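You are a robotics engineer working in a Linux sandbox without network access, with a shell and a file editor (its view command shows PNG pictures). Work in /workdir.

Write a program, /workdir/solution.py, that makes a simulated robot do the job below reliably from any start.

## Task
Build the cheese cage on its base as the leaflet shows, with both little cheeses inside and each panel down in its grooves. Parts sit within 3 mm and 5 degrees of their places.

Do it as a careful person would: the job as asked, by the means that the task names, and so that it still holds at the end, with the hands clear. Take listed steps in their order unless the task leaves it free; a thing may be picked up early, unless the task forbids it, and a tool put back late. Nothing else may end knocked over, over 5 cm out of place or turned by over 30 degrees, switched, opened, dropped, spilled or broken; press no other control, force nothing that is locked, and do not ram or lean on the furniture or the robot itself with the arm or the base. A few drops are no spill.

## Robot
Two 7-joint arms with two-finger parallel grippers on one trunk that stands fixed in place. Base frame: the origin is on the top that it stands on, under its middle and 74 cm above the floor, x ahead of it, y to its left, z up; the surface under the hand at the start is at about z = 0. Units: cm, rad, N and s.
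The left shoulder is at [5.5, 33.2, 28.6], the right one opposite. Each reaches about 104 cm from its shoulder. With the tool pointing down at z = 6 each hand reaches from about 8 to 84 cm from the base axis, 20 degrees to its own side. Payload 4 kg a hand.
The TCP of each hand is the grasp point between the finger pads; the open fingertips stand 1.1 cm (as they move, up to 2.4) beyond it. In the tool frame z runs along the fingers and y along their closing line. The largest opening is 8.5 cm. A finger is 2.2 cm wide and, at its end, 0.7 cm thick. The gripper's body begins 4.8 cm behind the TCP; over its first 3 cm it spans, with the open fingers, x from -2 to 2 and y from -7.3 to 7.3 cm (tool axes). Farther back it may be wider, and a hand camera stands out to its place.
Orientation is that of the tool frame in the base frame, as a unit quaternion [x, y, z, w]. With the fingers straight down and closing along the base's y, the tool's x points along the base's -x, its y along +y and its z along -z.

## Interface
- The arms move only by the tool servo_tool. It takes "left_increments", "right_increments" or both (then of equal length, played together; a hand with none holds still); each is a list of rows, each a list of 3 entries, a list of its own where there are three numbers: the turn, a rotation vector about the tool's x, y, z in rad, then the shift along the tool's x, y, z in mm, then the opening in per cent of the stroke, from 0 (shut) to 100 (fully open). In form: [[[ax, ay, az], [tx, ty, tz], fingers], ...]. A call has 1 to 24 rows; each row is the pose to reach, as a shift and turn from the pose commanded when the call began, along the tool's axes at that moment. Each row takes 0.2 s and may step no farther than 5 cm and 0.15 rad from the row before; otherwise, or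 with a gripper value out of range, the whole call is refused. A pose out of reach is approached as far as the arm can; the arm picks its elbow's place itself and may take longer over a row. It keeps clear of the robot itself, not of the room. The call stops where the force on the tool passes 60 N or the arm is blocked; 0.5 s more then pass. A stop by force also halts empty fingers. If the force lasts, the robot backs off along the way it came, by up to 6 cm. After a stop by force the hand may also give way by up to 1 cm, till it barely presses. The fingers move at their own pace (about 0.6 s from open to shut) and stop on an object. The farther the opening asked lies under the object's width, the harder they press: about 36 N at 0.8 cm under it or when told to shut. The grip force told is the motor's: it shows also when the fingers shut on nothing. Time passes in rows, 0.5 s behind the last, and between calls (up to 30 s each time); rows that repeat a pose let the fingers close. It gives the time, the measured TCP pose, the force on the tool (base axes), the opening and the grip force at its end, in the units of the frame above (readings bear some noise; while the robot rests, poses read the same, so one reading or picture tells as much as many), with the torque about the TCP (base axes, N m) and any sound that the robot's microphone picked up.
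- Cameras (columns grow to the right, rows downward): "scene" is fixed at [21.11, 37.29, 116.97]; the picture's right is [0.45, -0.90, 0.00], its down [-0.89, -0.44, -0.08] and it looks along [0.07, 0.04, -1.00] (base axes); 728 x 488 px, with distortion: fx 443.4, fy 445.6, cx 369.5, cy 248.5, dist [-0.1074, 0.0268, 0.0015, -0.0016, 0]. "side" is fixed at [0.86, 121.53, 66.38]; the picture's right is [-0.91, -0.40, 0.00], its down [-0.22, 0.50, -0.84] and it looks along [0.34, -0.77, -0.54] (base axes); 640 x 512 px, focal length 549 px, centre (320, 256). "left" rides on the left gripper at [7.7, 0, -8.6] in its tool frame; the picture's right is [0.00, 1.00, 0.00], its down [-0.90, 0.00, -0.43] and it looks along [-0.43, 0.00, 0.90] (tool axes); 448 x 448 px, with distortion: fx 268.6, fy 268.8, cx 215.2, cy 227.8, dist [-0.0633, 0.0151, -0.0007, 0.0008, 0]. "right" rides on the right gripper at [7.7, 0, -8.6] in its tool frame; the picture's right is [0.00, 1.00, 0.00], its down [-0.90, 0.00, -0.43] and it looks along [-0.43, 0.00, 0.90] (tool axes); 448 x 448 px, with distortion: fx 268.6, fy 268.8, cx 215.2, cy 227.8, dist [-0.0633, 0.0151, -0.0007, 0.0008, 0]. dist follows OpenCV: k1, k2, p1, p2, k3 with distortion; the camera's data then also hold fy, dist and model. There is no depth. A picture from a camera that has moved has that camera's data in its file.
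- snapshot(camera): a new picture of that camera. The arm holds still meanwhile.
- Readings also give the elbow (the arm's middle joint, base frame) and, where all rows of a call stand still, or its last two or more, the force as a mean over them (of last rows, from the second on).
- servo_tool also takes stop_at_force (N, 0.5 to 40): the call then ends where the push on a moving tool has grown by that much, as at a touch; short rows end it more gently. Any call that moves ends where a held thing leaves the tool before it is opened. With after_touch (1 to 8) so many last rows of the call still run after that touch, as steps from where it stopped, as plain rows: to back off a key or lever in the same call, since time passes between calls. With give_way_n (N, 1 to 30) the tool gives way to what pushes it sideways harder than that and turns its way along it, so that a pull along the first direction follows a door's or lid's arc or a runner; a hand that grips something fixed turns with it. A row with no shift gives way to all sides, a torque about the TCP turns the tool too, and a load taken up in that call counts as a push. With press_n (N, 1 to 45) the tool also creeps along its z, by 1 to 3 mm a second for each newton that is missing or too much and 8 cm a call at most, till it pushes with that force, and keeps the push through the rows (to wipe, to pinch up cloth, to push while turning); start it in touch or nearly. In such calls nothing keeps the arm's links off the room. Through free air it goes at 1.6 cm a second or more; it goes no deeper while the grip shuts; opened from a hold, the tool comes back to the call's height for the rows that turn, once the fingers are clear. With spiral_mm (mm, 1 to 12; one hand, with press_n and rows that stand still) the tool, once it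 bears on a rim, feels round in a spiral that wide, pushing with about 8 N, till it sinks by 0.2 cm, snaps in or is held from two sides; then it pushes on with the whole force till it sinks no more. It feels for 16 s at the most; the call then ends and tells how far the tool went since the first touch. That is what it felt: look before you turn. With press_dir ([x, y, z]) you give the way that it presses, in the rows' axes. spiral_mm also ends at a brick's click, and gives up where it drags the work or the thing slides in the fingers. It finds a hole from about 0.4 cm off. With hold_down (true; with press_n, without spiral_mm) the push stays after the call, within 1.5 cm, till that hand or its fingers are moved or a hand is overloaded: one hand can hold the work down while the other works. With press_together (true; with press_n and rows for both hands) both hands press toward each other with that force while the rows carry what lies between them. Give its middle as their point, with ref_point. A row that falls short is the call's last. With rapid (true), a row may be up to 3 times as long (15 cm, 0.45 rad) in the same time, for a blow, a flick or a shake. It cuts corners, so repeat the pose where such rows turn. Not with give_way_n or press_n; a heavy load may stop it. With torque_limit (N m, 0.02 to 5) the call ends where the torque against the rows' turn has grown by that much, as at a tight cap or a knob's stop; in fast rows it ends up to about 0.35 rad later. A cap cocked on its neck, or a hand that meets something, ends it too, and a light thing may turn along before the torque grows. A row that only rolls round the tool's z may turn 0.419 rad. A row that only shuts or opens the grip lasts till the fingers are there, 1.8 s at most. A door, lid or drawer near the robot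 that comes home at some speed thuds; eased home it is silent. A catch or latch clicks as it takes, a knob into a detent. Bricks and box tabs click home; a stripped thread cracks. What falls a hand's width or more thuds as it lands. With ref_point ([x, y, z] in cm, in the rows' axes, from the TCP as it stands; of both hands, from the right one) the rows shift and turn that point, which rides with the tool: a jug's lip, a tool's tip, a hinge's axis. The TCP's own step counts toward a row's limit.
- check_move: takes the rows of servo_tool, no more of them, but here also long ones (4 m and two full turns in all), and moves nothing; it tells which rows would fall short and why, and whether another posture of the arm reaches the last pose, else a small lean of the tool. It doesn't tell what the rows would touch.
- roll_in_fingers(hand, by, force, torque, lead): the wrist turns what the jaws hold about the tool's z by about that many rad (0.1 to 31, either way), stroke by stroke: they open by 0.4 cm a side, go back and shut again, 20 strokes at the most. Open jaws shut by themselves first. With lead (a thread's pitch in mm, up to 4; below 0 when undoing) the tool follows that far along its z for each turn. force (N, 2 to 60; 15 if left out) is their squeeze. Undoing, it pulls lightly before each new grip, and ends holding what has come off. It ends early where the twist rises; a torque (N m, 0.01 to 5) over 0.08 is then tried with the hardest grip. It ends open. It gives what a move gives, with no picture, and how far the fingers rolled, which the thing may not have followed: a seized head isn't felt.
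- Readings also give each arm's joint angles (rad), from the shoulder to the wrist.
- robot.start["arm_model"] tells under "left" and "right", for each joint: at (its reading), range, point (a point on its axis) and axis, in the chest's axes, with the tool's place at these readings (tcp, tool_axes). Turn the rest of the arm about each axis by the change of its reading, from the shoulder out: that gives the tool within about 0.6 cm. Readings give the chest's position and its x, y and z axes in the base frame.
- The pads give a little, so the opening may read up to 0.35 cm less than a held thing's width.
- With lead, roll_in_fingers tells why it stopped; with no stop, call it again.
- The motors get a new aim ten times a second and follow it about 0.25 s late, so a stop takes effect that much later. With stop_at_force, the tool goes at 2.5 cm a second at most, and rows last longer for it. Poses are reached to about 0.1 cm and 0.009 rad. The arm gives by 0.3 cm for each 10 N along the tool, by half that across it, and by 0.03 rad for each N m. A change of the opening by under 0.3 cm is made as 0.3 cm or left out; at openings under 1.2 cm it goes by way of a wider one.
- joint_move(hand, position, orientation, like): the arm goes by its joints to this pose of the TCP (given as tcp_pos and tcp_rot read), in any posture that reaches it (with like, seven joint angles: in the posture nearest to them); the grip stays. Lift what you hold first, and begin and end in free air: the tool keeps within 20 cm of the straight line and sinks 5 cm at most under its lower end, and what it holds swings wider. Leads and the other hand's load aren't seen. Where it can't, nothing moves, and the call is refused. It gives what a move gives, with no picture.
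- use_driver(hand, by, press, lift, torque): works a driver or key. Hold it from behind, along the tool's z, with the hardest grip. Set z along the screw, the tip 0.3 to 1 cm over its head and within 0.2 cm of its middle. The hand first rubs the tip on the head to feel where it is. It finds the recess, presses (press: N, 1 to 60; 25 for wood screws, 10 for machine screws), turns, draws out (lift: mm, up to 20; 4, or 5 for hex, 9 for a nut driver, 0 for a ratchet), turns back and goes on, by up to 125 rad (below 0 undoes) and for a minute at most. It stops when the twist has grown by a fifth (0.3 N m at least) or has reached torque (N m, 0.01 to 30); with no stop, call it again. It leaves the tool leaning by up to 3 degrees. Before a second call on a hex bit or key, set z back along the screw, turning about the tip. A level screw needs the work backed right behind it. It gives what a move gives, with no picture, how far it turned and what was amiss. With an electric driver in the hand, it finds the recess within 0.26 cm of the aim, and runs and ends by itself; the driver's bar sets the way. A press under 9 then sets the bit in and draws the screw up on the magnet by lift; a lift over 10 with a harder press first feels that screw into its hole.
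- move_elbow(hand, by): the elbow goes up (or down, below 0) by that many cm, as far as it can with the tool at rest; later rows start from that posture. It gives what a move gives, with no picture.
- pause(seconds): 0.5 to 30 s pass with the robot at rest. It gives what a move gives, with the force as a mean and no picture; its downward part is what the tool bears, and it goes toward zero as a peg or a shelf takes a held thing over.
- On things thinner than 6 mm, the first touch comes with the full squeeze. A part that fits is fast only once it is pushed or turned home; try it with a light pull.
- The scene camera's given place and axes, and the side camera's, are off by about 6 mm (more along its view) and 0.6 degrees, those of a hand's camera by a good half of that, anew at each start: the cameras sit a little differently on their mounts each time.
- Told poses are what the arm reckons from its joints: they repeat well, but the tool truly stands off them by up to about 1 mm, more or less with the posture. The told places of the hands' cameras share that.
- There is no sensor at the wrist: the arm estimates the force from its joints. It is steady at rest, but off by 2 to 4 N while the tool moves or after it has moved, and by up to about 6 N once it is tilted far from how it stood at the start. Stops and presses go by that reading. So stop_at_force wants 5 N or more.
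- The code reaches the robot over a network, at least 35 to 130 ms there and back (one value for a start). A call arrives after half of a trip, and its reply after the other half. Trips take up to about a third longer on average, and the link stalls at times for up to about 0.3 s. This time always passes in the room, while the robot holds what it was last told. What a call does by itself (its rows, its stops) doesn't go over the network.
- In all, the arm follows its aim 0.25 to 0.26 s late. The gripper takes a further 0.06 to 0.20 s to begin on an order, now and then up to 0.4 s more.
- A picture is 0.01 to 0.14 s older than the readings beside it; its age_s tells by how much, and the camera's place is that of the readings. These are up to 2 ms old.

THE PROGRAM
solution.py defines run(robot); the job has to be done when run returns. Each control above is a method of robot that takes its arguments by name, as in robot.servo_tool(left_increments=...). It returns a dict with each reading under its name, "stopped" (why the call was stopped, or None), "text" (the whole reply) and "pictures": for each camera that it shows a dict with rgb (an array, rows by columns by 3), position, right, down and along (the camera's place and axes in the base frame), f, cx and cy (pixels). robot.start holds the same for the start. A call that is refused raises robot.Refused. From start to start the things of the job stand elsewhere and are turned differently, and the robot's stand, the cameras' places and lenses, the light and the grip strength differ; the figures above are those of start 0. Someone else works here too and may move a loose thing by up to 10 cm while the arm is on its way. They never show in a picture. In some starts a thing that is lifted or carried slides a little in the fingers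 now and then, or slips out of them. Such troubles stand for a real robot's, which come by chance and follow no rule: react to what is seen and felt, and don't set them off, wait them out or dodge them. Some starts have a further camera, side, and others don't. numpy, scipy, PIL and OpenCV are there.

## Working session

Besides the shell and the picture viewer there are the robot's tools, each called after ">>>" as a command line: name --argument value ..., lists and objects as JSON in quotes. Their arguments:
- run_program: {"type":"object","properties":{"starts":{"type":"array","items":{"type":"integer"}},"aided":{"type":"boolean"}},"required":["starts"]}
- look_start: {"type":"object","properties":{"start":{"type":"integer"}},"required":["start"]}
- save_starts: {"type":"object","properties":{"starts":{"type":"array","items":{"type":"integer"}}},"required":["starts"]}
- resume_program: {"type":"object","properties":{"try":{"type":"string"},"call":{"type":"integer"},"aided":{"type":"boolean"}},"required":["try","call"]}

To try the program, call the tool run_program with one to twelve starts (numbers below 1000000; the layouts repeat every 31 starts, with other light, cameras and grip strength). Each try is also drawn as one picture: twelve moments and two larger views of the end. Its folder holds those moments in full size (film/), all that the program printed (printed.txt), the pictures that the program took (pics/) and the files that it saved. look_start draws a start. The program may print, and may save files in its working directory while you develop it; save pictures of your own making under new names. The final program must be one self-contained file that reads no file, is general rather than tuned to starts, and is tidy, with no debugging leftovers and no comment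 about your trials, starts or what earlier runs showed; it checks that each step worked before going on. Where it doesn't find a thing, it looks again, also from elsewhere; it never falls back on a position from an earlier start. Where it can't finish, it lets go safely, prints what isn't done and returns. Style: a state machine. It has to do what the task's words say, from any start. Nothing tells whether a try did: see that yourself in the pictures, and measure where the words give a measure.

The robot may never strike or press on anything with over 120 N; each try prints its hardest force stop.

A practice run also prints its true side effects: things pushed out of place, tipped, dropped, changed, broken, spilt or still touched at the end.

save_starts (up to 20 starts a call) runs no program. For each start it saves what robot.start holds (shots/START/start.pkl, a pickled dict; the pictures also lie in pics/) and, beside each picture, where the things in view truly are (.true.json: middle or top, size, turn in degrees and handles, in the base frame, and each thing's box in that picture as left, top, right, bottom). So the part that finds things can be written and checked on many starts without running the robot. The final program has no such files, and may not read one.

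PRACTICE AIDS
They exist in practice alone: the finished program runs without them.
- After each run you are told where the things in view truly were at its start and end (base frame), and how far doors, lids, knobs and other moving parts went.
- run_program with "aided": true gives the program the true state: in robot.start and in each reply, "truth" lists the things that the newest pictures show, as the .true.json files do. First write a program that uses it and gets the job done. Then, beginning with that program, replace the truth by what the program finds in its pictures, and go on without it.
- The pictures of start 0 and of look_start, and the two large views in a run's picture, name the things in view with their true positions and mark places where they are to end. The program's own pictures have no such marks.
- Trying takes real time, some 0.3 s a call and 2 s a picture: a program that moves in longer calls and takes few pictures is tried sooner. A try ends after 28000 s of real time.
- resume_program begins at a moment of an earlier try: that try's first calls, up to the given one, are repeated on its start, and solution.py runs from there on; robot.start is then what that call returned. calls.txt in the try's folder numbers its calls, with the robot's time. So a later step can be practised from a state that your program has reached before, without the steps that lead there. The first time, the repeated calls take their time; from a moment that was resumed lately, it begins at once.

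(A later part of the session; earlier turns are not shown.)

```bash
cd /workdir/w; wc -l src/*.py; cat src/70_job.py
```

```text
  203 src/10_geometry.py
   11 src/15_log.py
   74 src/20_shapes.py
  157 src/30_arm.py
  265 src/40_vision.py
  255 src/50_finding.py
  263 src/60_hand.py
  610 src/70_job.py
 1838 total

# ----------------------------------------------------------------------------- the job

CARRY_HEIGHT = 15.5
STAND_OFF = 9.0
HOVER = 2.8
PATIENCE = 6
NUDGES = [(0, 0), (0, 0), (0.15, 0), (-0.15, 0), (0, 0.15), (0, -0.15)]
# Where the hands look from: the arm's turn outward and the wrist's bend; the second set is for a second look.
OUTLOOKS = [[(1.25, 1.55), (0.8, 1.0), (0.2, 1.6), (0.0, 1.0), (-0.8, 1.55), (-0.65, 0.9)],
            [(1.6, 1.25), (0.7, 1.4), (0.4, 1.15), (-0.3, 1.3), (-0.3, 0.8), (-1.1, 1.3)]]


class Kind:
    """How one kind of part is held and where it goes.

    width: what the jaws shut on; depth: how far below the part's top the fingertips reach;
    yaws, leans: the tool's turns about the part's axis and about the closing line that may be used;
    turns: the part's own turns that look alike; engage: how far it sinks into its place.
    """

    def __init__(self, name, shape, width, depth, spare, yaws, leans, turns, engage, places):
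        self.name, self.shape, self.width, self.depth, self.spare = name, shape, width, depth, spare
        self.yaws, self.leans, self.turns, self.engage = yaws, leans, turns, engage
        self.places = places

    def seats(self, place):
        return self.places[place] @ turn(Z, np.array(self.turns))

    def grips(self):
        """Tool poses in the part's frame, their leans, and the middles of the pads' hold with z down."""
        yaw, lean = (grid.ravel() for grid in np.meshgrid(self.yaws, self.leans))
        across = 0.5 * np.sin(lean)
        inset = min(self.depth * 0.6, 1.8) * np.cos(lean)
        lowest = inset * np.cos(lean) + (1.1 - np.abs(across)) * np.abs(np.sin(lean))
        height = self.shape.corners[:, 2].max() - self.depth + lowest
        anchor = np.c_[-across, 0 * lean, tip_reach(self.width) - inset]
        pivots = turn(Z, yaw) @ shift(np.outer(height, Z)) @ POINT_DOWN
        return pivots @ turn(Y, lean) @ shift(-anchor), lean, pivots


def leans(most, step=0.15):
    return np.arange(-most, most + 0.01, step)


KINDS = [
    Kind("draining block", BLOCK, 5.85, 1.2, 2.0, HALVES, leans(0.75), HALVES, 0.5, [shift(0, 0, BASE_TOP)]),
    Kind("cheese", CHEESE, 4.8, 1.45, 2.2, ALL_ROUND, leans(1.2, 0.2), ALL_ROUND, 0.8,
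         [shift(x, 0, BASE_TOP + DISH_FLOOR) for x in (DISH_X, -DISH_X)]),
    Kind("post", POST, 2.6, 3.7, 1.5, QUARTERS, leans(0.75), [0], TENON,
         [standing(a * SOCKET[0], b * SOCKET[1], yaw, BASE_TOP)
          for (a, b), yaw in zip(((-1, -1), (1, -1), (1, 1), (-1, 1)), QUARTERS)]),
    Kind("long panel", LONG_PANEL, 0.6, 2.6, 1.5, HALVES, leans(0.9), HALVES, POST_TOP,
         [shift(0, y, BASE_TOP) for y in (SOCKET[1], -SOCKET[1])]),
    Kind("short panel", SHORT_PANEL, 0.6, 2.6, 1.5, HALVES, leans(0.9), HALVES, POST_TOP,
         [standing(x, 0, math.pi / 2, BASE_TOP) for x in (SOCKET[0], -SOCKET[0])]),
    Kind("roof", ROOF, 2.6, 2.0, 2.5, ALL_ROUND, leans(0.6), HALVES, ROOF_RIM,
         [shift(0, 0, BASE_TOP + POST_TOP - ROOF_RIM)]),
]


def raised(poses, height):
    return shift(np.multiply.outer(height, Z)) @ poses


class Plan:
    """Which hand takes which part, in which grip, from where (carrier, pose on it) to which place."""

    def __init__(self, cost, hand, kind, part, grip, pivot, place, seat):
        self.cost, self.hand, self.kind, self.part = cost, hand, kind, part
        self.grip, self.pivot, self.place, self.seat = grip, pivot, place, seat
        self.origin = None


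def pick_run(part, grips):
    """The tool's poses for taking the part: standing off, gripping, lifted."""
    at = part.pose @ grips
    lift = CARRY_HEIGHT - move(part.pose, part.shape.corners)[:, 2].min()
    return np.stack([at @ shift(-STAND_OFF * Z), at, raised(at, max(lift, 3))], -3)


def place_run(kind, seats, grips):
    """The tool's poses for putting a part on a seat (given in the base frame): lifted, down."""
    at = seats @ grips
    return np.stack([raised(at, CARRY_HEIGHT - seats[..., 2, 3] - kind.shape.corners[:, 2].min()), at], -3)


class Job:
    """The state machine. Each state is a method that does a step, checks it and returns the next state."""

    def __init__(self, robot):
        self.room = Room(robot)
        self.lost = kit()
        self.base = next(group[0] for group in self.lost if group[0].shape is BASE)
        self.filled = {}
        self.plan = self.hand = self.gauged_by = self.watcher = None
        self.calibrated, self.inspected = set(), {}
        self.views, self.overviews, self.setbacks = [], [], []
        self.troubles = self.misses = 0

    def run(self):
        state = self.survey
        while state:
            log(f"[{state.__name__}]", self.plan.kind.name if self.plan else "")
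            try:
                state = state()
            except Trouble as trouble:
                print(f"{state.__name__}: {trouble}")
                self.troubles += 1
                state = self.recover if self.troubles <= PATIENCE + 3 else self.report

    # -- helpers

    @property
    def things(self):
        return self.room.things

    def lose(self, thing):
        """Forgets where the thing is, and so all that it carries."""
        group = group_of(thing, self.things)
        self.room.things = [other for other in self.things if other not in group]
        thing.hand_to(None)
        thing.pivot = np.eye(4)
        self.lost.append(group)
        self.inspected.pop(thing, None)
        if thing is self.base:
            self.gauged_by = None

    def outward(self, hand, azimuth, bend=None, roll=0.0):
        angles = tucked(azimuth * np.sign(hand.chain.shoulder[1]) * hand.chain.signs[0], roll)
        angles[5] = bend or angles[5]
        return angles

    def park(self, hand):
        goal = self.outward(hand, 1.75, roll=np.clip(hand.angles[6], -2.5, 2.5))
        if np.abs(goal - hand.angles).max() > 0.4:
            hand.travel(goal)

    def rise(self, hand, height):
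        if hand.pose[2, 3] < height:
            hand.slide(raised(hand.aim, height - hand.aim[2, 3]))

    def look_round(self, outlooks):
        """Takes pictures of the whole table from high up, with one hand after the other."""
        for hand in sorted(self.room.hands, key=lambda hand: hand is not self.hand):
            self.park(hand)
        self.overviews.append(self.room.overview())
        for hand in self.room.hands:
            for azimuth, bend in outlooks:
                hand.travel(self.outward(hand, azimuth, bend))
                self.views.append(hand.look())
                if hand.load:
                    self.views[-1].blockers.append(Thing("load", hand.load.shape, hand.load.pose))
            self.overviews.append(self.room.overview())
            self.park(hand)
        for hand in set(self.room.hands) - self.calibrated:
            share = find_seat([view for view in self.views if view.mount is hand.mount])
            log("  seat", hand.side, share)
            if share > 0.6:
                self.calibrated.add(hand)
        for mount in [hand.mount for hand in self.room.hands] + [self.room.scene_mount]:
            mount.learn_hue([view for view in self.views + self.overviews if view.mount is mount])
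        return Chart(self.views, self.overviews)

    def view_of(self, hand, subjects, target, yaws, distances, pitches=np.arange(-0.3, 0.5, 0.15), then=None):
        """Goes where the hand's camera shows the subjects well and takes a picture; None if it can't."""
        posture = self.room.viewpoint(hand, subjects, facing(hand, target, yaws, pitches, distances), then=then)
        if posture is None:
            return None
        hand.travel(posture)
        return hand.look()

    def rate(self, hand, runs, kind, opening, ignore, touching=np.inf):
        """The costs of going through each run of poses, the second of which is at the work, and the postures."""
        _, first, index = np.unique(runs.round(3).reshape(len(runs), -1) + 0.0, axis=0,
                                    return_index=True, return_inverse=True)
        runs = runs[first]
        costs = [self.room.crowding(runs[:, 0], hand_balls(OPEN) + (0, 0, 0, 0.8), ignore)]
        for end, share, width in itertools.product({0, runs.shape[1] - 1} - {1}, (0, 0.2, 0.45, 0.7), (kind.width, opening)):
            poses = runs[:, 1] + share * (runs[:, end] - runs[:, 1])
            costs.append(self.room.crowding(poses, hand_balls(width) + (0, 0, 0, 0.7 * share), ignore))
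        cost = np.minimum(np.max(costs, axis=0), touching)
        angles, clear = np.zeros(runs.shape[:2] + (7,)), np.isfinite(cost)
        if clear.any():
            angles[clear], strain = self.room.postures(hand, runs[clear], aside=True)
            cost[clear] += strain
        return cost[index.ravel()], angles[index.ravel()]

    def free_places(self, kind):
        return [place for place in range(len(kind.places)) if (kind, place) not in self.filled]

    def plans(self, kind, parts):
        """The best way for each hand to put each of the parts in each of the free places."""
        grips, lean, pivots = kind.grips()
        for hand in self.room.hands:
            puts = {}
            for place in self.free_places(kind):
                runs = place_run(kind, self.base.pose @ kind.seats(place)[:, None], grips[None]).reshape(-1, 2, 4, 4)
                put, angles = self.rate(hand, runs, kind, kind.width + 1, parts)
                puts[place] = put.reshape(-1, len(grips)), angles[:, 0].reshape(-1, len(grips), 7)
            for part in parts:
                take, angles = self.rate(hand, pick_run(part, grips), kind, kind.width + kind.spare, [part])
                take += 2 * lean ** 2 + 0.06 * np.abs(angles[:, 0] - hand.angles).max(-1)
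                take += 0.7 * (hand is not self.hand) - 0.5 * (self.inspected.get(part) is hand)
                for failed in self.setbacks:
                    if failed.hand is hand and failed.part is part:
                        take += 3 * (np.einsum("kij,ij->k", grips[:, :3, :3], failed.grip[:3, :3]) > 2.85)
                for place, (put, put_angles) in puts.items():
                    cost = take + put + 0.1 * np.abs(put_angles - angles[:, 2]).max(-1)
                    s, g = np.unravel_index(cost.argmin(), cost.shape)
                    if np.isfinite(cost[s, g]):
                        yield Plan(cost[s, g], hand, kind, part, grips[g], pivots[g], place, kind.seats(place)[s])

    def reach(self, run):
        """Goes to the first pose of a run, in a posture that suits all of it."""
        angles, cost = self.room.postures(self.hand, run[None], self.hand.width)
        if not np.isfinite(cost[0]):
            raise Trouble(f"the {self.hand.side} hand can't reach there")
        self.hand.travel(angles[0, 0])
        self.hand.slide(run[0])

    def settle(self, goal, point):
        """Corrects the aim until a point that rides with the tool truly is where the goal has it."""
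        for _ in range(4):
            miss = move(goal, point) - move(self.hand.pose, point)
            if length(miss[:2]) < 0.04:
                break
            self.hand.follow([shift(0.8 * miss) @ self.hand.aim])

    def holds(self):
        """Whether the fingers stand as far apart as the part is wide."""
        return -min(0.65, self.plan.kind.width / 2) < self.hand.width - self.plan.kind.width < 0.35

    def keep_hold(self):
        if not self.holds():
            raise Trouble(f"the {self.plan.kind.name} has left the fingers")

    def sight_part(self, reach, swing):
        """Measures the part to be taken, and its holder. Tells how far it is from where it was thought to be."""
        part, view = self.plan.part, self.hand.look()
        before, holder = part.pose, part.carrier or part
        share, count = follow_up(view, holder, self.things, reach, swing)
        log("  sight", (share, count))
        if count > 10 and share < 0.45:
            self.lose(holder)
            raise Trouble(f"the {holder.name} is not where it was")
        if part.carrier:
            if part.shape is POST:
                poses, play = part.local @ turn(Z, QUARTERS), (0.1, 0.1, 0, 0, 0, 0.02)
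            else:
                poses, play = part.local @ turn(X, np.array([0, 0.06, -0.06])), (0.2, 0.05, 0, 0.02, 0, 0.02)
            share, count = fit_best([view], part, self.things, poses, play)
            log("  part", (share, count))
            if count > 25 and share < 0.42:
                self.lose(part)
                raise Trouble(f"a {part.name} is not in its holder")
        log("  at", where(part), "off", apart(part.shape, before, part.pose))
        return apart(part.shape, before, part.pose)

    def sight_load(self, view):
        """Measures the part in the fingers. Tells how far it has slid there."""
        part = self.plan.part
        self.keep_hold()
        before = part.local
        share = measure_held(view, part, self.things)
        log("  held", self.hand.width, share, unscrew(inverse(inverse(self.plan.grip) @ part.pivot) @ part.local @ part.pivot)[[0, 2, 4, 5]],
            "slid", apart(part.shape, before, part.local))
        return apart(part.shape, before, part.local)

    def watch(self):
        """Measures from the other hand how the part hangs over the base. Tells how far that is from the belief."""
        if self.watcher is None:
            return 0
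        part, base, view = self.plan.part, self.base, self.watcher.look()
        self.keep_hold()
        before, seated = part.local, base.local
        pairs = [(view, thing) for thing in group_of(base, self.things)]
        seen = agreement(fit([(base, (0.2, 0.2, 0.2, 0.003, 0.003, 0.003))], pairs, self.things))
        log("  watch base", seen, unscrew(inverse(seated) @ base.local)[:3])
        view.carried, base.local = seated @ inverse(base.local) @ view.carried, seated
        search(view, [part], self.things, spread_out(x=(0.9, 0.3), z=(2.1, 0.3), turn_y=(0.6, 0.025)))
        share, count = agreement(fit([(part, (0.3, 0.03, 0.3, 0.002, 0.1, 0.002))], [(view, part)], self.things))
        moved = unscrew(inverse(before @ part.pivot) @ part.local @ part.pivot) * (share > 0.55 and count > 15)
        part.local = before @ part.pivot @ screw(moved * (1, 0, 1, 0, 1, 0)) @ inverse(part.pivot)
        log("  watch", (share, count), moved[[0, 1, 2, 4]], apart(part.shape, before, part.local))
        return apart(part.shape, before, part.local)

    def dismiss_watcher(self):
        watcher, self.watcher = self.watcher, None
        if watcher:
            self.park(watcher)

    def goal(self, height):
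        """The tool's pose that holds the part that high over its seat; a little aside after misses."""
        nudge = NUDGES[self.misses % len(NUDGES)]
        return raised(self.base.pose @ shift(*nudge, 0) @ self.plan.seat, height) @ inverse(self.plan.part.local)
< truncated lines 307-327 >
...         self.rise(hand, 42)
        self.views, self.overviews = [], []
        for outlooks in OUTLOOKS:
            chart = self.look_round(outlooks)
            for thing in [thing for thing in self.things if thing.carrier is None]:
                was = thing.local
                share = chart.match(thing, was, self.things)
                log("  still", thing.name, share, length(thing.local[:3, 3] - was[:3, 3]))
                if share < 0.55:
                    self.lose(thing)
                elif length(thing.local[:3, 3] - was[:3, 3]) < 1:
                    thing.local = was
            for group in sorted(self.lost, key=lambda group: FINDING_ORDER.index(group[0].shape)):
                if chart.find(group, self.things):
                    self.lost.remove(group)
                    self.things.extend(group)
            self.room.note_clutter(chart)
            if not self.lost:
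                break
        self.views, self.overviews = [], []
        if self.base not in self.things:
            raise Trouble("the base is not to be seen")
        return self.carry if self.hand and self.hand.load else self.choose

    def choose(self):
        """Plans the next step of the leaflet; no part is taken that another place needs more."""
        kind = next((kind for kind in KINDS if self.free_places(kind)), None)
        if kind is None:
            return self.finish
        parts = [part for part in self.things if part.shape is kind.shape and part not in self.filled.values()]
        plans = sorted(self.plans(kind, parts), key=lambda plan: plan.cost)
        if not plans:
            raise Trouble(f"there is no way to put a {kind.name} in place")
        costs = np.full((len(parts), len(kind.places)), 100.0)
        for plan in plans[::-1]:
            costs[parts.index(plan.part), plan.place] = plan.cost
        least = costs[linear_sum_assignment(costs)].sum()

        def regret(plan):
            rest = np.delete(np.delete(costs, parts.index(plan.part), 0), plan.place, 1)
            return plan.cost + rest[linear_sum_assignment(rest)].sum() - least

        self.plan = plan = min(plans, key=lambda plan: plan.cost + regret(plan))
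        log("  plan", plan.hand.side, kind.name, where(plan.part), "cost", plan.cost, "lean", math.pi - tilt_of(plan.grip))
        self.hand, self.misses = plan.hand, 0
        self.park(self.room.other(plan.hand))
        if self.gauged_by is not plan.hand:
            return self.gauge
        if kind.shape is CHEESE and self.inspected.get(plan.part) is not plan.hand:
            return self.inspect
        return self.approach

    def gauge(self):
        """Measures the base with the hand that is to work on it."""
        view = self.view_of(self.hand, [self.base], self.base.middle + 3 * Z, ALL_ROUND, (24, 28, 32))
        before = self.base.local
        share, count = follow_up(view, self.base, self.things, 1.2, 0.06) if view else (0, 0)
        log("  gauged", (share, count), unscrew(inverse(before) @ self.base.local)[[0, 1, 5]])
        if share < 0.65:
            self.lose(self.base)
            raise Trouble("the base is not where it was")
        self.gauged_by = self.hand
        return self.carry if self.hand.load else self.choose

    def inspect(self):
        """Finds from two sides how a cheese lies: flat, on something or leaning on it."""
        hand, part = self.hand, self.plan.part
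        views, yaws = [], ALL_ROUND
        for _ in range(2):
            poses = facing(hand, part.middle, yaws, np.arange(-1.2, 0.7, 0.2), (17, 22, 28))
            eyes = (poses @ hand.mount.local)[:, :3, 3]
            sights = unit(eyes - part.middle)
            costs = 4 * (sights[:, 2] - 0.8) ** 2 + 0.06 * length(eyes - part.middle)
            for view in views:
                costs += 6 * np.maximum(sights @ unit(view.eye - part.middle) - 0.6, 0)
            posture = self.room.viewpoint(hand, [part], poses, costs)
            if posture is None:
                raise Trouble("the cheese can't be seen from near by")
            hand.travel(posture)
            views.append(hand.look())
        share = lie_of_cheese(views, part, self.things)
        log("  cheese", share, where(part))
        if share < 0.42:
            self.lose(part)
            raise Trouble("the cheese is not where it was")
        self.inspected[part] = hand
        return self.choose

    def approach(self):
        """Stands off the part and measures it."""
        self.hand.opening = OPEN
        self.reach(pick_run(self.plan.part, self.plan.grip))
        return self.choose if self.sight_part(1.5, 0.1) > 1.0 else self.grasp

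    def grasp(self):
        plan, hand, part, kind = self.plan, self.hand, self.plan.part, self.plan.kind
        at = part.pose @ plan.grip
        hand.set_fingers(min(kind.width + kind.spare, OPEN))
        if not (hand.slide(at @ shift(0, 0, -kind.depth - 1.5), step=2) and hand.slide(at, step=0.5, stop_at_force=10)):
            raise Trouble(f"the fingers met something at the {kind.name}: {hand.stopped}")
        self.settle(at, np.zeros(3))
        if self.sight_part(0.6, 0.04) > 0.5:
            hand.slide(at @ shift(0, 0, -kind.depth - 1.5), step=1)
            return self.choose
        hand.set_fingers(0)
        log("  shut", hand.width, hand.force, hand.stopped)
        if not self.holds():
            raise Trouble(f"the fingers missed the {kind.name}")
        plan.origin = part.carrier, part.local
        off = unscrew(inverse(plan.pivot) @ plan.grip @ inverse(hand.pose) @ part.pose @ plan.pivot)
        part.carrier, part.pivot = hand, plan.pivot
        part.local = inverse(plan.grip) @ plan.pivot @ screw(off * (1, 0, 1, 0, 1, 0)) @ inverse(plan.pivot)
        return self.lift

    def lift(self):
        hand, part = self.hand, self.plan.part
        height = CARRY_HEIGHT - move(part.pose, part.shape.corners)[:, 2].min()
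        if hand.slide(raised(hand.aim, 2.5), step=0.6):
            hand.slide(raised(hand.aim, max(height - 2.5, 0)), step=2.5)
        log("  lifted", hand.width, hand.force, hand.stopped)
        self.sight_load(hand.look())
        return self.carry

    def carry(self):
        """Takes the part over a free place; over another than planned if that suits better as it is held now."""
        plan, hand, kind = self.plan, self.hand, self.plan.kind
        options = [(place, seat) for place in self.free_places(kind) for seat in kind.seats(place)]
        runs = place_run(kind, self.base.pose @ np.array([seat for _, seat in options]), inverse(plan.part.local))
        costs, _ = self.rate(hand, runs, kind, kind.width + 1, [], touching=8)
        costs -= [4 * np.allclose(seat, plan.seat) for _, seat in options]
        if not np.isfinite(costs.min()):
            self.troubles += 1
            return self.put_back
        plan.place, plan.seat = options[costs.argmin()]
        self.reach(runs[costs.argmin()])
        self.keep_hold()
        return self.align

    def align(self):
        """Just over the place, measures the part in the fingers and the base under it."""
        plan, hand, part, kind, base = self.plan, self.hand, self.plan.part, self.plan.kind, self.base
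        for _ in range(3):
            hand.slide(self.goal(kind.engage + HOVER), step=1.5)
            view, before = hand.look(), base.local
            if self.watcher is None:
                self.sight_load(view)
            pairs = [(view, thing) for thing in group_of(base, self.things)]
            share, count = agreement(fit([(base, (0.1, 0.1, 0, 0, 0, 0.01))], pairs, self.things, (4, 3, 2)))
            if count > 40 and share < 0.65:
                base.local = before
                share, count = follow_up(view, base, self.things, 1.5, 0.1)
            log("  base", (share, count), unscrew(inverse(before) @ base.local)[[0, 1, 5]])
            if count > 40 and share < 0.45:
                self.lose(base)
                raise Trouble("the base is not where it was")
            if count <= 40:
                self.gauged_by = None
            if apart(BASE, before, base.local) > 2:
                self.dismiss_watcher()
                self.rise(hand, self.goal(CARRY_HEIGHT)[2, 3] - plan.seat[2, 3])
                return self.gauge
            if apart(kind.shape, self.goal(kind.engage + HOVER) @ part.local, part.pose) < 0.7:
                break
        hard_to_see = kind.engage > 2 or (self.misses and kind.shape is POST)
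        return self.witness if hard_to_see and self.watcher is None else self.engage

    def witness(self):
        """The other hand goes where it sees from the side how a tall part hangs over its place."""
        part, other = self.plan.part, self.room.other(self.hand)
        poses = facing(other, part.middle - 3 * Z, ALL_ROUND, np.arange(-1.0, 0.7, 0.2), (28, 36, 46, 58))
        sights = (poses @ other.mount.local)[:, :3, 3] - part.middle
        costs = 0.05 * length(sights) + 5 * (1 - np.abs(unit(sights) @ self.hand.pose[:3, 1]))
        posture = self.room.viewpoint(other, [part], poses, costs)
        if posture is not None:
            self.watcher = other
            other.travel(posture)
        return self.engage

    def engage(self):
        """Sets the part's foot just over its place, and a panel's corners into the grooves."""
        hand, part, kind = self.hand, self.plan.part, self.plan.kind
        self.watch()
        for _ in range(3):
            if not hand.slide(self.goal(kind.engage + 0.5), step=0.6, stop_at_force=7):
                return self.back_off
            self.settle(self.goal(kind.engage + 0.5), move(part.local, kind.shape.corners[:, 2].min() * Z))
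            if self.watch() < 0.1:
                break
        if kind.engage > 2:
            if not self.lower(kind.engage - 1, 0.12):
                return self.back_off
            if (self.watch() if self.watcher else self.sight_load(hand.look())) > 0.4:
                return self.back_off
        self.dismiss_watcher()
        return self.insert

    def insert(self):
        """Lowers the part gently until it rests. Fingers that rest on the block may leave a flat part higher."""
        kind = self.plan.kind
        if kind.engage < 2 or self.lower(0.4, 0.5):
            self.lower(-0.6, 0.11)
        log("  down", self.hand.pose[:3, 3] - self.goal(0)[:3, 3], self.hand.force, bool(self.hand.stopped), self.hand.width)
        self.keep_hold()
        allowed = 0.75 if kind.engage < 1 and self.misses else 0.3
        return self.release if self.hand.pose[2, 3] - self.goal(0)[2, 3] < allowed else self.back_off

    def back_off(self):
        """Takes up again a part that did not go down."""
        hand, kind = self.hand, self.plan.kind
        self.keep_hold()
        log("  missed at", hand.pose[2, 3] - self.goal(0)[2, 3])
        hand.slide(raised(hand.aim, self.goal(kind.engage + HOVER)[2, 3] - hand.aim[2, 3]), step=1)
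        self.misses += 1
        if self.misses > len(NUDGES) + 1:
            self.troubles += 1
            return self.put_back
        return self.align if self.gauged_by or self.watcher else self.gauge

    def release(self):
        plan, part = self.plan, self.plan.part
        part.carrier, part.local, part.pivot = self.base, plan.seat, np.eye(4)
        self.filled[plan.kind, plan.place] = part
        self.let_go()
        return self.verify

    def verify(self):
        """Looks whether the part sits in its place, and whether the others still do."""
        plan, part, base = self.plan, self.plan.part, self.base
        view = self.view_of(self.hand, [base, part], base.middle + 3 * Z, ALL_ROUND, (24, 28, 32))
        if view is None:
            raise Trouble(f"the {plan.kind.name} can't be seen in its place")
        before = base.local
        seen = agreement(fit([(base, ON_TABLE)], [(view, base)], self.things))
        play = (0.1, 0.1, 0.03, 0.004, 0.004, 0.03)
        share, count = fit_best([view], part, self.things, [plan.seat], play)
        found = part.local
        search(view, [part], self.things, shift(0, 0, 1.2) @ spread_out(x=(1.2, 0.2), y=(1.2, 0.2), z=(1.2, 0.4)))
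        other = agreement(fit([(part, (0.2, 0.2, 0.2, 0.05, 0.05, 0.1))], [(view, part)], self.things))
        log("  verify", (share, count), unscrew(inverse(plan.seat) @ found), "alt", other, unscrew(inverse(plan.seat) @ part.local), "base", seen,
            unscrew(inverse(before) @ base.local)[[0, 1, 5]])
        part.local = found
        log("  others", *[agreement([Trace(view, other, self.things).measure(2)]) for other in self.filled.values()])
        self.troubles, self.setbacks = 0, []
        return self.choose

    def put_back(self):
        """Sets the part down where it came from, to be taken in another grip or left there."""
        plan, hand, part = self.plan, self.hand, self.plan.part
        self.dismiss_watcher()
        carrier, local = plan.origin
        down = (carrier.pose @ local if carrier else local) @ inverse(part.local)
        self.rise(hand, hand.pose[2, 3] + CARRY_HEIGHT - move(part.pose, part.shape.corners)[:, 2].min())
        self.reach(np.array([raised(down, hand.pose[2, 3] - down[2, 3]), down]))
        if hand.slide(raised(down, 3), step=1, stop_at_force=7):
            self.settle(raised(down, 3), part.local[:3, 3])
            hand.slide(raised(hand.aim, -3.5), step=0.15, stop_at_force=7)
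        part.carrier, part.local, part.pivot = carrier, local, np.eye(4)
        self.setbacks.append(plan)
        self.inspected.pop(part, None)
        self.let_go()
        return self.choose if self.troubles <= PATIENCE else self.finish

    def recover(self):
        """Gets the hand clear after a trouble, and finds again what is lost."""
        hand = self.hand
        if self.plan:
            self.setbacks.append(self.plan)
        if hand and hand.load and not self.holds():
            log("DROPPED", hand.load.name)
            self.lose(hand.load)
        if hand and hand.load:
            self.rise(hand, hand.pose[2, 3] + CARRY_HEIGHT - move(hand.load.pose, hand.load.shape.corners)[:, 2].min())
        elif hand:
            hand.set_fingers(min(hand.width + 1, OPEN))
            hand.slide(hand.aim @ shift(0, 0, -4), step=1)
            self.rise(hand, 18)
            hand.set_fingers(OPEN)
        self.dismiss_watcher()
        if self.troubles > PATIENCE:
            return self.put_back if hand and hand.load else self.finish
        return self.survey if self.lost else self.carry if hand and hand.load else self.choose

    def finish(self):
        for hand in sorted(self.room.hands, key=lambda hand: hand is not self.hand):
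            self.park(hand)
        return self.report

    def report(self):
        missing = [kind.name for kind in KINDS for _ in self.free_places(kind)]
        print(f"Not in place: {', '.join(missing)}." if missing else "The cheese cage is built.")


def run(robot):
    Job(robot).run()
```

```bash
cd /workdir/w; sed -n 300,330p src/70_job.py; cat src/60_hand.py
```

```text
        drop = self.hand.aim[2, 3] - self.goal(height)[2, 3]
        return self.hand.slide(raised(self.hand.aim, -drop), step, stop_at_force=7)

    def let_go(self):
        """Opens the fingers and takes them up and away from the part."""
        hand, kind = self.hand, self.plan.kind
        hand.set_fingers(kind.width + 1)
        hand.slide(raised(hand.aim, kind.depth + 1), step=1)
        hand.opening = OPEN
        hand.slide(raised(hand.aim, 5))

    # -- states

    def survey(self):
        """Finds what is lost, checks that the rest is still in its place, and notes the clutter."""
        if self.hand is None:
            for hand in self.room.hands:
                self.rise(hand, 42)
        self.views, self.overviews = [], []
        for outlooks in OUTLOOKS:
            chart = self.look_round(outlooks)
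            for thing in [thing for thing in self.things if thing.carrier is None]:
                was = thing.local
                share = chart.match(thing, was, self.things)
                log("  still", thing.name, share, length(thing.local[:3, 3] - was[:3, 3]))
                if share < 0.55:
                    self.lose(thing)
                elif length(thing.local[:3, 3] - was[:3, 3]) < 1:
                    thing.local = was
            for group in sorted(self.lost, key=lambda group: FINDING_ORDER.index(group[0].shape)):
                if chart.find(group, self.things):

# ----------------------------------------------------------------------------- moving


class Trouble(Exception):
    """A step did not go as planned."""


def listed(vector):
    return [float(value) for value in vector]


class Hand:
    """One arm with its gripper and camera."""

    def __init__(self, robot, side, room):
        self.robot, self.side, self.room = robot, side, room
        self.chain = Chain(robot.start["arm_model"][side], robot.start["chest position"])
        self.read(robot.start)
        self.aim, self.opening = self.pose, self.width
        self.lens = robot.start["pictures"][side]
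        self.mount = Mount(inverse(self.pose) @ told_pose(self.lens))

    @property
    def load(self):
        return next((thing for thing in self.room.things if thing.carrier is self), None)

    def read(self, reply):
        self.pose = shift(reply[f"{self.side}_tcp_pos"])
        self.pose[:3, :3] = Rotation.from_quat(reply[f"{self.side}_tcp_rot"]).as_matrix()
        self.angles = np.array(reply[f"{self.side}_joint angles"])
        self.width = float(np.clip(reply[f"{self.side}_width"], 0, OPEN))
        self.force = np.array(reply[f"{self.side}_contact_force"])
        self.stopped = reply["stopped"]

    def gripper(self, pose):
        return Thing("gripper", hand_shape(round(self.width, 1)), pose)

    def look(self):
        picture = self.robot.snapshot(camera=self.side)["pictures"][self.side]
        robot = np.vstack([self.room.robot_balls(self), self.chain.column])
        return View(picture, self.pose, self.mount, [self.gripper(self.pose), Balls(robot)])

    def balls(self):
        """Balls that cover the arm and the gripper as they stand."""
        *links, tool = self.chain.balls(self.angles)
        return np.vstack(links + [carry_balls(tool, hand_balls(self.width))])

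    def follow(self, poses, **options):
        """Moves the tool through the poses, one row each. Tells whether it got to the end."""
        fingers = 100 * self.opening / OPEN
        for first in range(0, len(poses), 24):
            batch = poses[first:first + 24]
            steps = [unscrew(inverse(self.aim) @ pose) for pose in batch]
            rows = [[listed(step[3:]), listed(10 * step[:3]), fingers] for step in steps]
            self.read(self.robot.servo_tool(**{f"{self.side}_increments": rows}, **options))
            off = unscrew(inverse(self.pose) @ batch[-1])
            if self.stopped or length(off[:3]) > 0.8 or length(off[3:]) > 0.06:
                self.aim = self.pose
                return False
            self.aim = batch[-1]
        return True

    def line(self, goal, step=3.0):
        """Poses along the straight way to the goal."""
        motion = unscrew(inverse(self.aim) @ goal)
        count = max(1, math.ceil(length(motion[:3]) / step), math.ceil(length(motion[3:]) / 0.1))
        return [self.aim @ screw(motion * (k + 1) / count) for k in range(count)]

    def slide(self, goal, step=3.0, **options):
        return self.follow(self.line(goal, step), **options)

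    def set_fingers(self, opening):
        self.opening = opening
        self.follow([self.aim, self.aim])

    def swing(self, angles, halvings=3):
        """Goes to a posture by the joints; in shorter legs if the robot refuses."""
        goal = self.chain.forward(angles)[2]
        try:
            self.read(self.robot.joint_move(
                hand=self.side, position=listed(goal[:3, 3]),
                orientation=listed(Rotation.from_matrix(goal[:3, :3]).as_quat()), like=listed(angles)))
        except self.robot.Refused as refusal:
            if not halvings:
                raise Trouble(f"the {self.side} arm can't get there: {refusal}") from None
            self.swing((self.angles + angles) / 2, halvings - 1)
            self.swing(angles, halvings - 1)
        self.aim = self.pose if self.stopped else goal
        if self.stopped:
            raise Trouble(f"the {self.side} arm {self.stopped}")

    def travel(self, angles):
        """Goes to a posture along a way that is clear."""
        for posture in self.room.route(self, angles):
            self.swing(posture)


class Room:
    """All that is known to stand about, and the planning of moves that keep clear of it."""

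    def __init__(self, robot):
        self.robot, self.things, self.scene_mount = robot, [], Mount(told_pose(robot.start["pictures"]["scene"]))
        self.hands = [Hand(robot, side, self) for side in ("left", "right")]
        self.clutter = Relief(np.zeros(FIELD.shape[:2]))
        self.unseen = Relief(np.full(FIELD.shape[:2], TALLEST))

    def overview(self):
        picture = self.robot.snapshot(camera="scene")["pictures"]["scene"]
        robot = np.vstack([MAST] + [np.vstack([hand.chain.column, hand.balls()]) for hand in self.hands])
        return View(picture, np.eye(4), self.scene_mount, [Balls(robot)])

    def note_clutter(self, chart):
        """Takes from the chart what stands on the table besides the known things, and where the table ends."""
        feet = [np.zeros(2)] + [hand.chain.shoulder[:2] for hand in self.hands]
        known = covered(self.things, 2.5) | (np.min([length(FIELD - foot) for foot in feet], axis=0) < 9)
        self.clutter = Relief(chart.heights(chart.table & ~known))
        self.unseen = Relief(TALLEST * ~(chart.table | known))

    def gaps(self, balls, ignore=()):
        """Each ball's distance from the table and from the things that no hand holds."""
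        gaps = np.minimum(balls[..., 2] - balls[..., 3], 5.0)
        for thing in self.things:
            if thing.carrier in self.hands or thing in ignore:
                continue
            near = length(balls[..., :3] - thing.middle) - balls[..., 3] < thing.shape.radius + 3
            near &= balls[..., 2] - balls[..., 3] < move(thing.pose, thing.shape.corners)[:, 2].max() + 3
            if near.any():
                gaps[near] = np.minimum(gaps[near], thing.distance(balls[near][:, :3]) - balls[near][:, 3])
        return gaps

    def robot_balls(self, hand, aside=False):
        """The mast and the other arm; only its column if that arm may be moved aside."""
        other = self.other(hand)
        return np.vstack([MAST, other.chain.column] + ([] if aside else [other.balls()]))

    def other(self, hand):
        return self.hands[hand is self.hands[0]]

    def arm_gaps(self, hand, angles, tool_balls, aside=False):
        """The least gaps that postures leave: to the robot (and, for the links, to the things),
        to the clutter, and to what lies beyond the table."""
        upper, fore, wrist, tool = hand.chain.balls(angles)
        tool_balls = carry_balls(tool, tool_balls)
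        links = np.concatenate([upper, fore, wrist], -2)
        far_end, all_balls = np.concatenate([wrist, tool_balls], -2), np.concatenate([links, tool_balls], -2)
        known = np.min([self.gaps(links).min(-1), ball_gap(far_end, hand.chain.column), ball_gap(tool_balls, upper),
                        ball_gap(all_balls, self.robot_balls(hand, aside))], axis=0)
        return np.stack([known, self.clutter.gaps(all_balls).min(-1), self.unseen.gaps(all_balls).min(-1)], -1)

    def crowding(self, poses, balls, ignore=()):
        """The cost of the tool's nearness to things, for each of the poses; inf where it would touch."""
        gaps = self.gaps(carry_balls(poses, balls), ignore)
        cost = (np.maximum(np.minimum(0.6 + 0.6 * balls[:, 3], 2.5) - gaps, 0) ** 2).sum(-1)
        return np.where((gaps > 0.25 * balls[:, 3] - 0.12).all(-1), 0.3 * cost, np.inf)

    def postures(self, hand, runs, width=OPEN, aside=False):
        """The best postures for runs of poses that are gone through in one go, and their costs."""
        angles = np.swapaxes(hand.chain.solve(runs), 1, 2)
        cost = hand.chain.strain(angles).max(-1)
        cost[np.abs(np.diff(angles, axis=2)).max((2, 3), initial=0) > 1.2] = np.inf
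        balls = hand_balls(width)
        balls = balls[balls[:, 3] > 1]
        order = np.argsort(cost, axis=1)
        rows = np.arange(len(runs))
        best, best_cost = order[:, 0].copy(), np.full(len(runs), np.inf)
        for twist in order.T:
            todo = rows[cost[rows, twist] < best_cost]
            for part in np.array_split(todo, 1 + len(todo) // 200) if len(todo) else ():
                gaps = self.arm_gaps(hand, angles[part, twist[part]], balls, aside).min(1)
                nearness = np.maximum((3.5, 2.5, 0) - gaps, 0) ** (2, 2, 1) @ (0.4, 0.25, 0.08)
                total = np.where(gaps[:, 0] > 1, cost[part, twist[part]] + nearness, np.inf)
                better = total < best_cost[part]
                best[part[better]], best_cost[part[better]] = twist[part[better]], total[better]
        return angles[rows, best], best_cost

    def tool_balls(self, hand):
        balls, load = hand_balls(hand.width), hand.load
        return balls if load is None else np.vstack([balls, carry_balls(load.local, load_balls(load.shape))])

    def route(self, hand, goal):
        """Postures between which the joints can move straight; raised only as far as is needed."""
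        start, balls = hand.angles, self.tool_balls(hand)

        def gaps(angles):
            least = self.arm_gaps(hand, angles, balls)
            least[:, 0] = np.minimum(least[:, 0], self.gaps(carry_balls(hand.chain.forward(angles)[2], balls)).min(-1))
            return least

        def raised(share, lift):
            angles = start + share * (goal - start)
            return angles + lift * (tucked(angles[0], angles[6]) - angles)

        def between(a, b):
            return np.linspace(a, b, 3 + int(np.abs(b - a).max() / 0.06))

        ends = gaps(np.array([start, goal]))
        ways = [[]] + [[raised(share, lift) for share in shares] for lift in (0.12, 0.25, 0.4, 0.6, 0.8, 1)
                       for shares in ((0.5,), (0.2,), (0.8,), (0,), (1,), (0.15, 0.85), (0, 1))]
        best, best_cost = None, np.inf
        for way in ways:
            stops = [start] + way + [goal]
            path = np.vstack([between(a, b) for a, b in zip(stops, stops[1:])])
            from_ends = np.abs(path[:, None] - [start, goal]).max(-1)
            wanted, left = np.minimum(2.2, (ends - 0.3 + 3 * from_ends[..., None]).min(1)), gaps(path)
            cost = np.maximum(wanted - left, 0).max(0) @ (2, 1, 0.3)
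            if (left[:, 0] >= np.minimum(wanted[:, 0], 0.7)).all() and cost < best_cost - 0.1:
                best, best_cost = stops, cost
                if cost < 0.1:
                    break
        if best is None:
            raise Trouble(f"the {hand.side} arm has no clear way")
        if best_cost > 0.5: log("  route cost", best_cost, len(best))
        return [leg for a, b in zip(best, best[1:]) for leg in self.legs(hand, a, b)]

    def legs(self, hand, start, goal):
        """Halves a joint move until the tool stays near the straight line and hardly sinks."""
        places = hand.chain.forward(np.linspace(start, goal, 11))[2][:, :3, 3]
        stray = length(places - np.linspace(places[0], places[-1], 11)).max()
        if stray < 12 and places[:, 2].min() > min(places[0, 2], places[-1, 2]) - 3:
            return [goal]
        middle = (start + goal) / 2
        return self.legs(hand, start, middle) + self.legs(hand, middle, goal)

    def viewpoint(self, hand, subjects, poses, costs=0.0, then=None):
        """The posture, for one of the poses, that shows the subjects well and lies on the way."""
        angles, cost = self.postures(hand, poses[:, None], hand.width)
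        angles = angles[:, 0]
        cost = cost + costs + self.crowding(poses, self.tool_balls(hand) + (0, 0, 0, 1.2))
        cost += 0.25 * np.abs(angles - hand.angles).max(-1)
        if then is not None:
            cost += 0.8 * np.abs(angles - then).max(-1)
        points = np.vstack([move(thing.pose, thing.shape.points) for thing in subjects])
        points = points[points[:, 2] > 0.5]
        points = points[::1 + len(points) // 150]
        resting = [thing for thing in self.things if thing.carrier not in self.hands]
        best, best_cost = None, np.inf
        for k in np.argsort(cost)[:80]:
            if cost[k] >= best_cost:
                break
            blockers = [hand.gripper(poses[k]), Balls(self.robot_balls(hand))]
            if hand.load:
                blockers.append(Thing("load", hand.load.shape, poses[k] @ hand.load.local))
            sight = Sight(hand.lens, poses[k], hand.mount, blockers)
            facing = np.all([thing.hit(sight.eye, points, -0.02) > 0.9995 for thing in subjects], axis=0)
            total = cost[k] + 8 * (1 - sight.shows(points[facing], resting, border=12).mean())
            if total < best_cost:
                best, best_cost = angles[k], total
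        return best


def tucked(azimuth, roll):
    """The posture with the upper arm upright and the tool held high, pointing down."""
    return np.array([azimuth, 0, 0, 1.45, 0, math.pi - 1.45, roll])


def facing(hand, target, yaws, pitches, distances):
    """Tool poses from which the hand's camera looks at the target, for all of the choices given."""
    yaw, pitch, distance = (grid.ravel() for grid in np.meshgrid(yaws, pitches, distances))
    camera = hand.mount.local
    aimed = camera[:3, 3] + np.outer(distance, unit(camera[:3, 2] - 0.16 * camera[:3, 1]))
    return shift(target) @ turn(Z, yaw) @ POINT_DOWN @ turn(Y, pitch) @ shift(-aimed)
```

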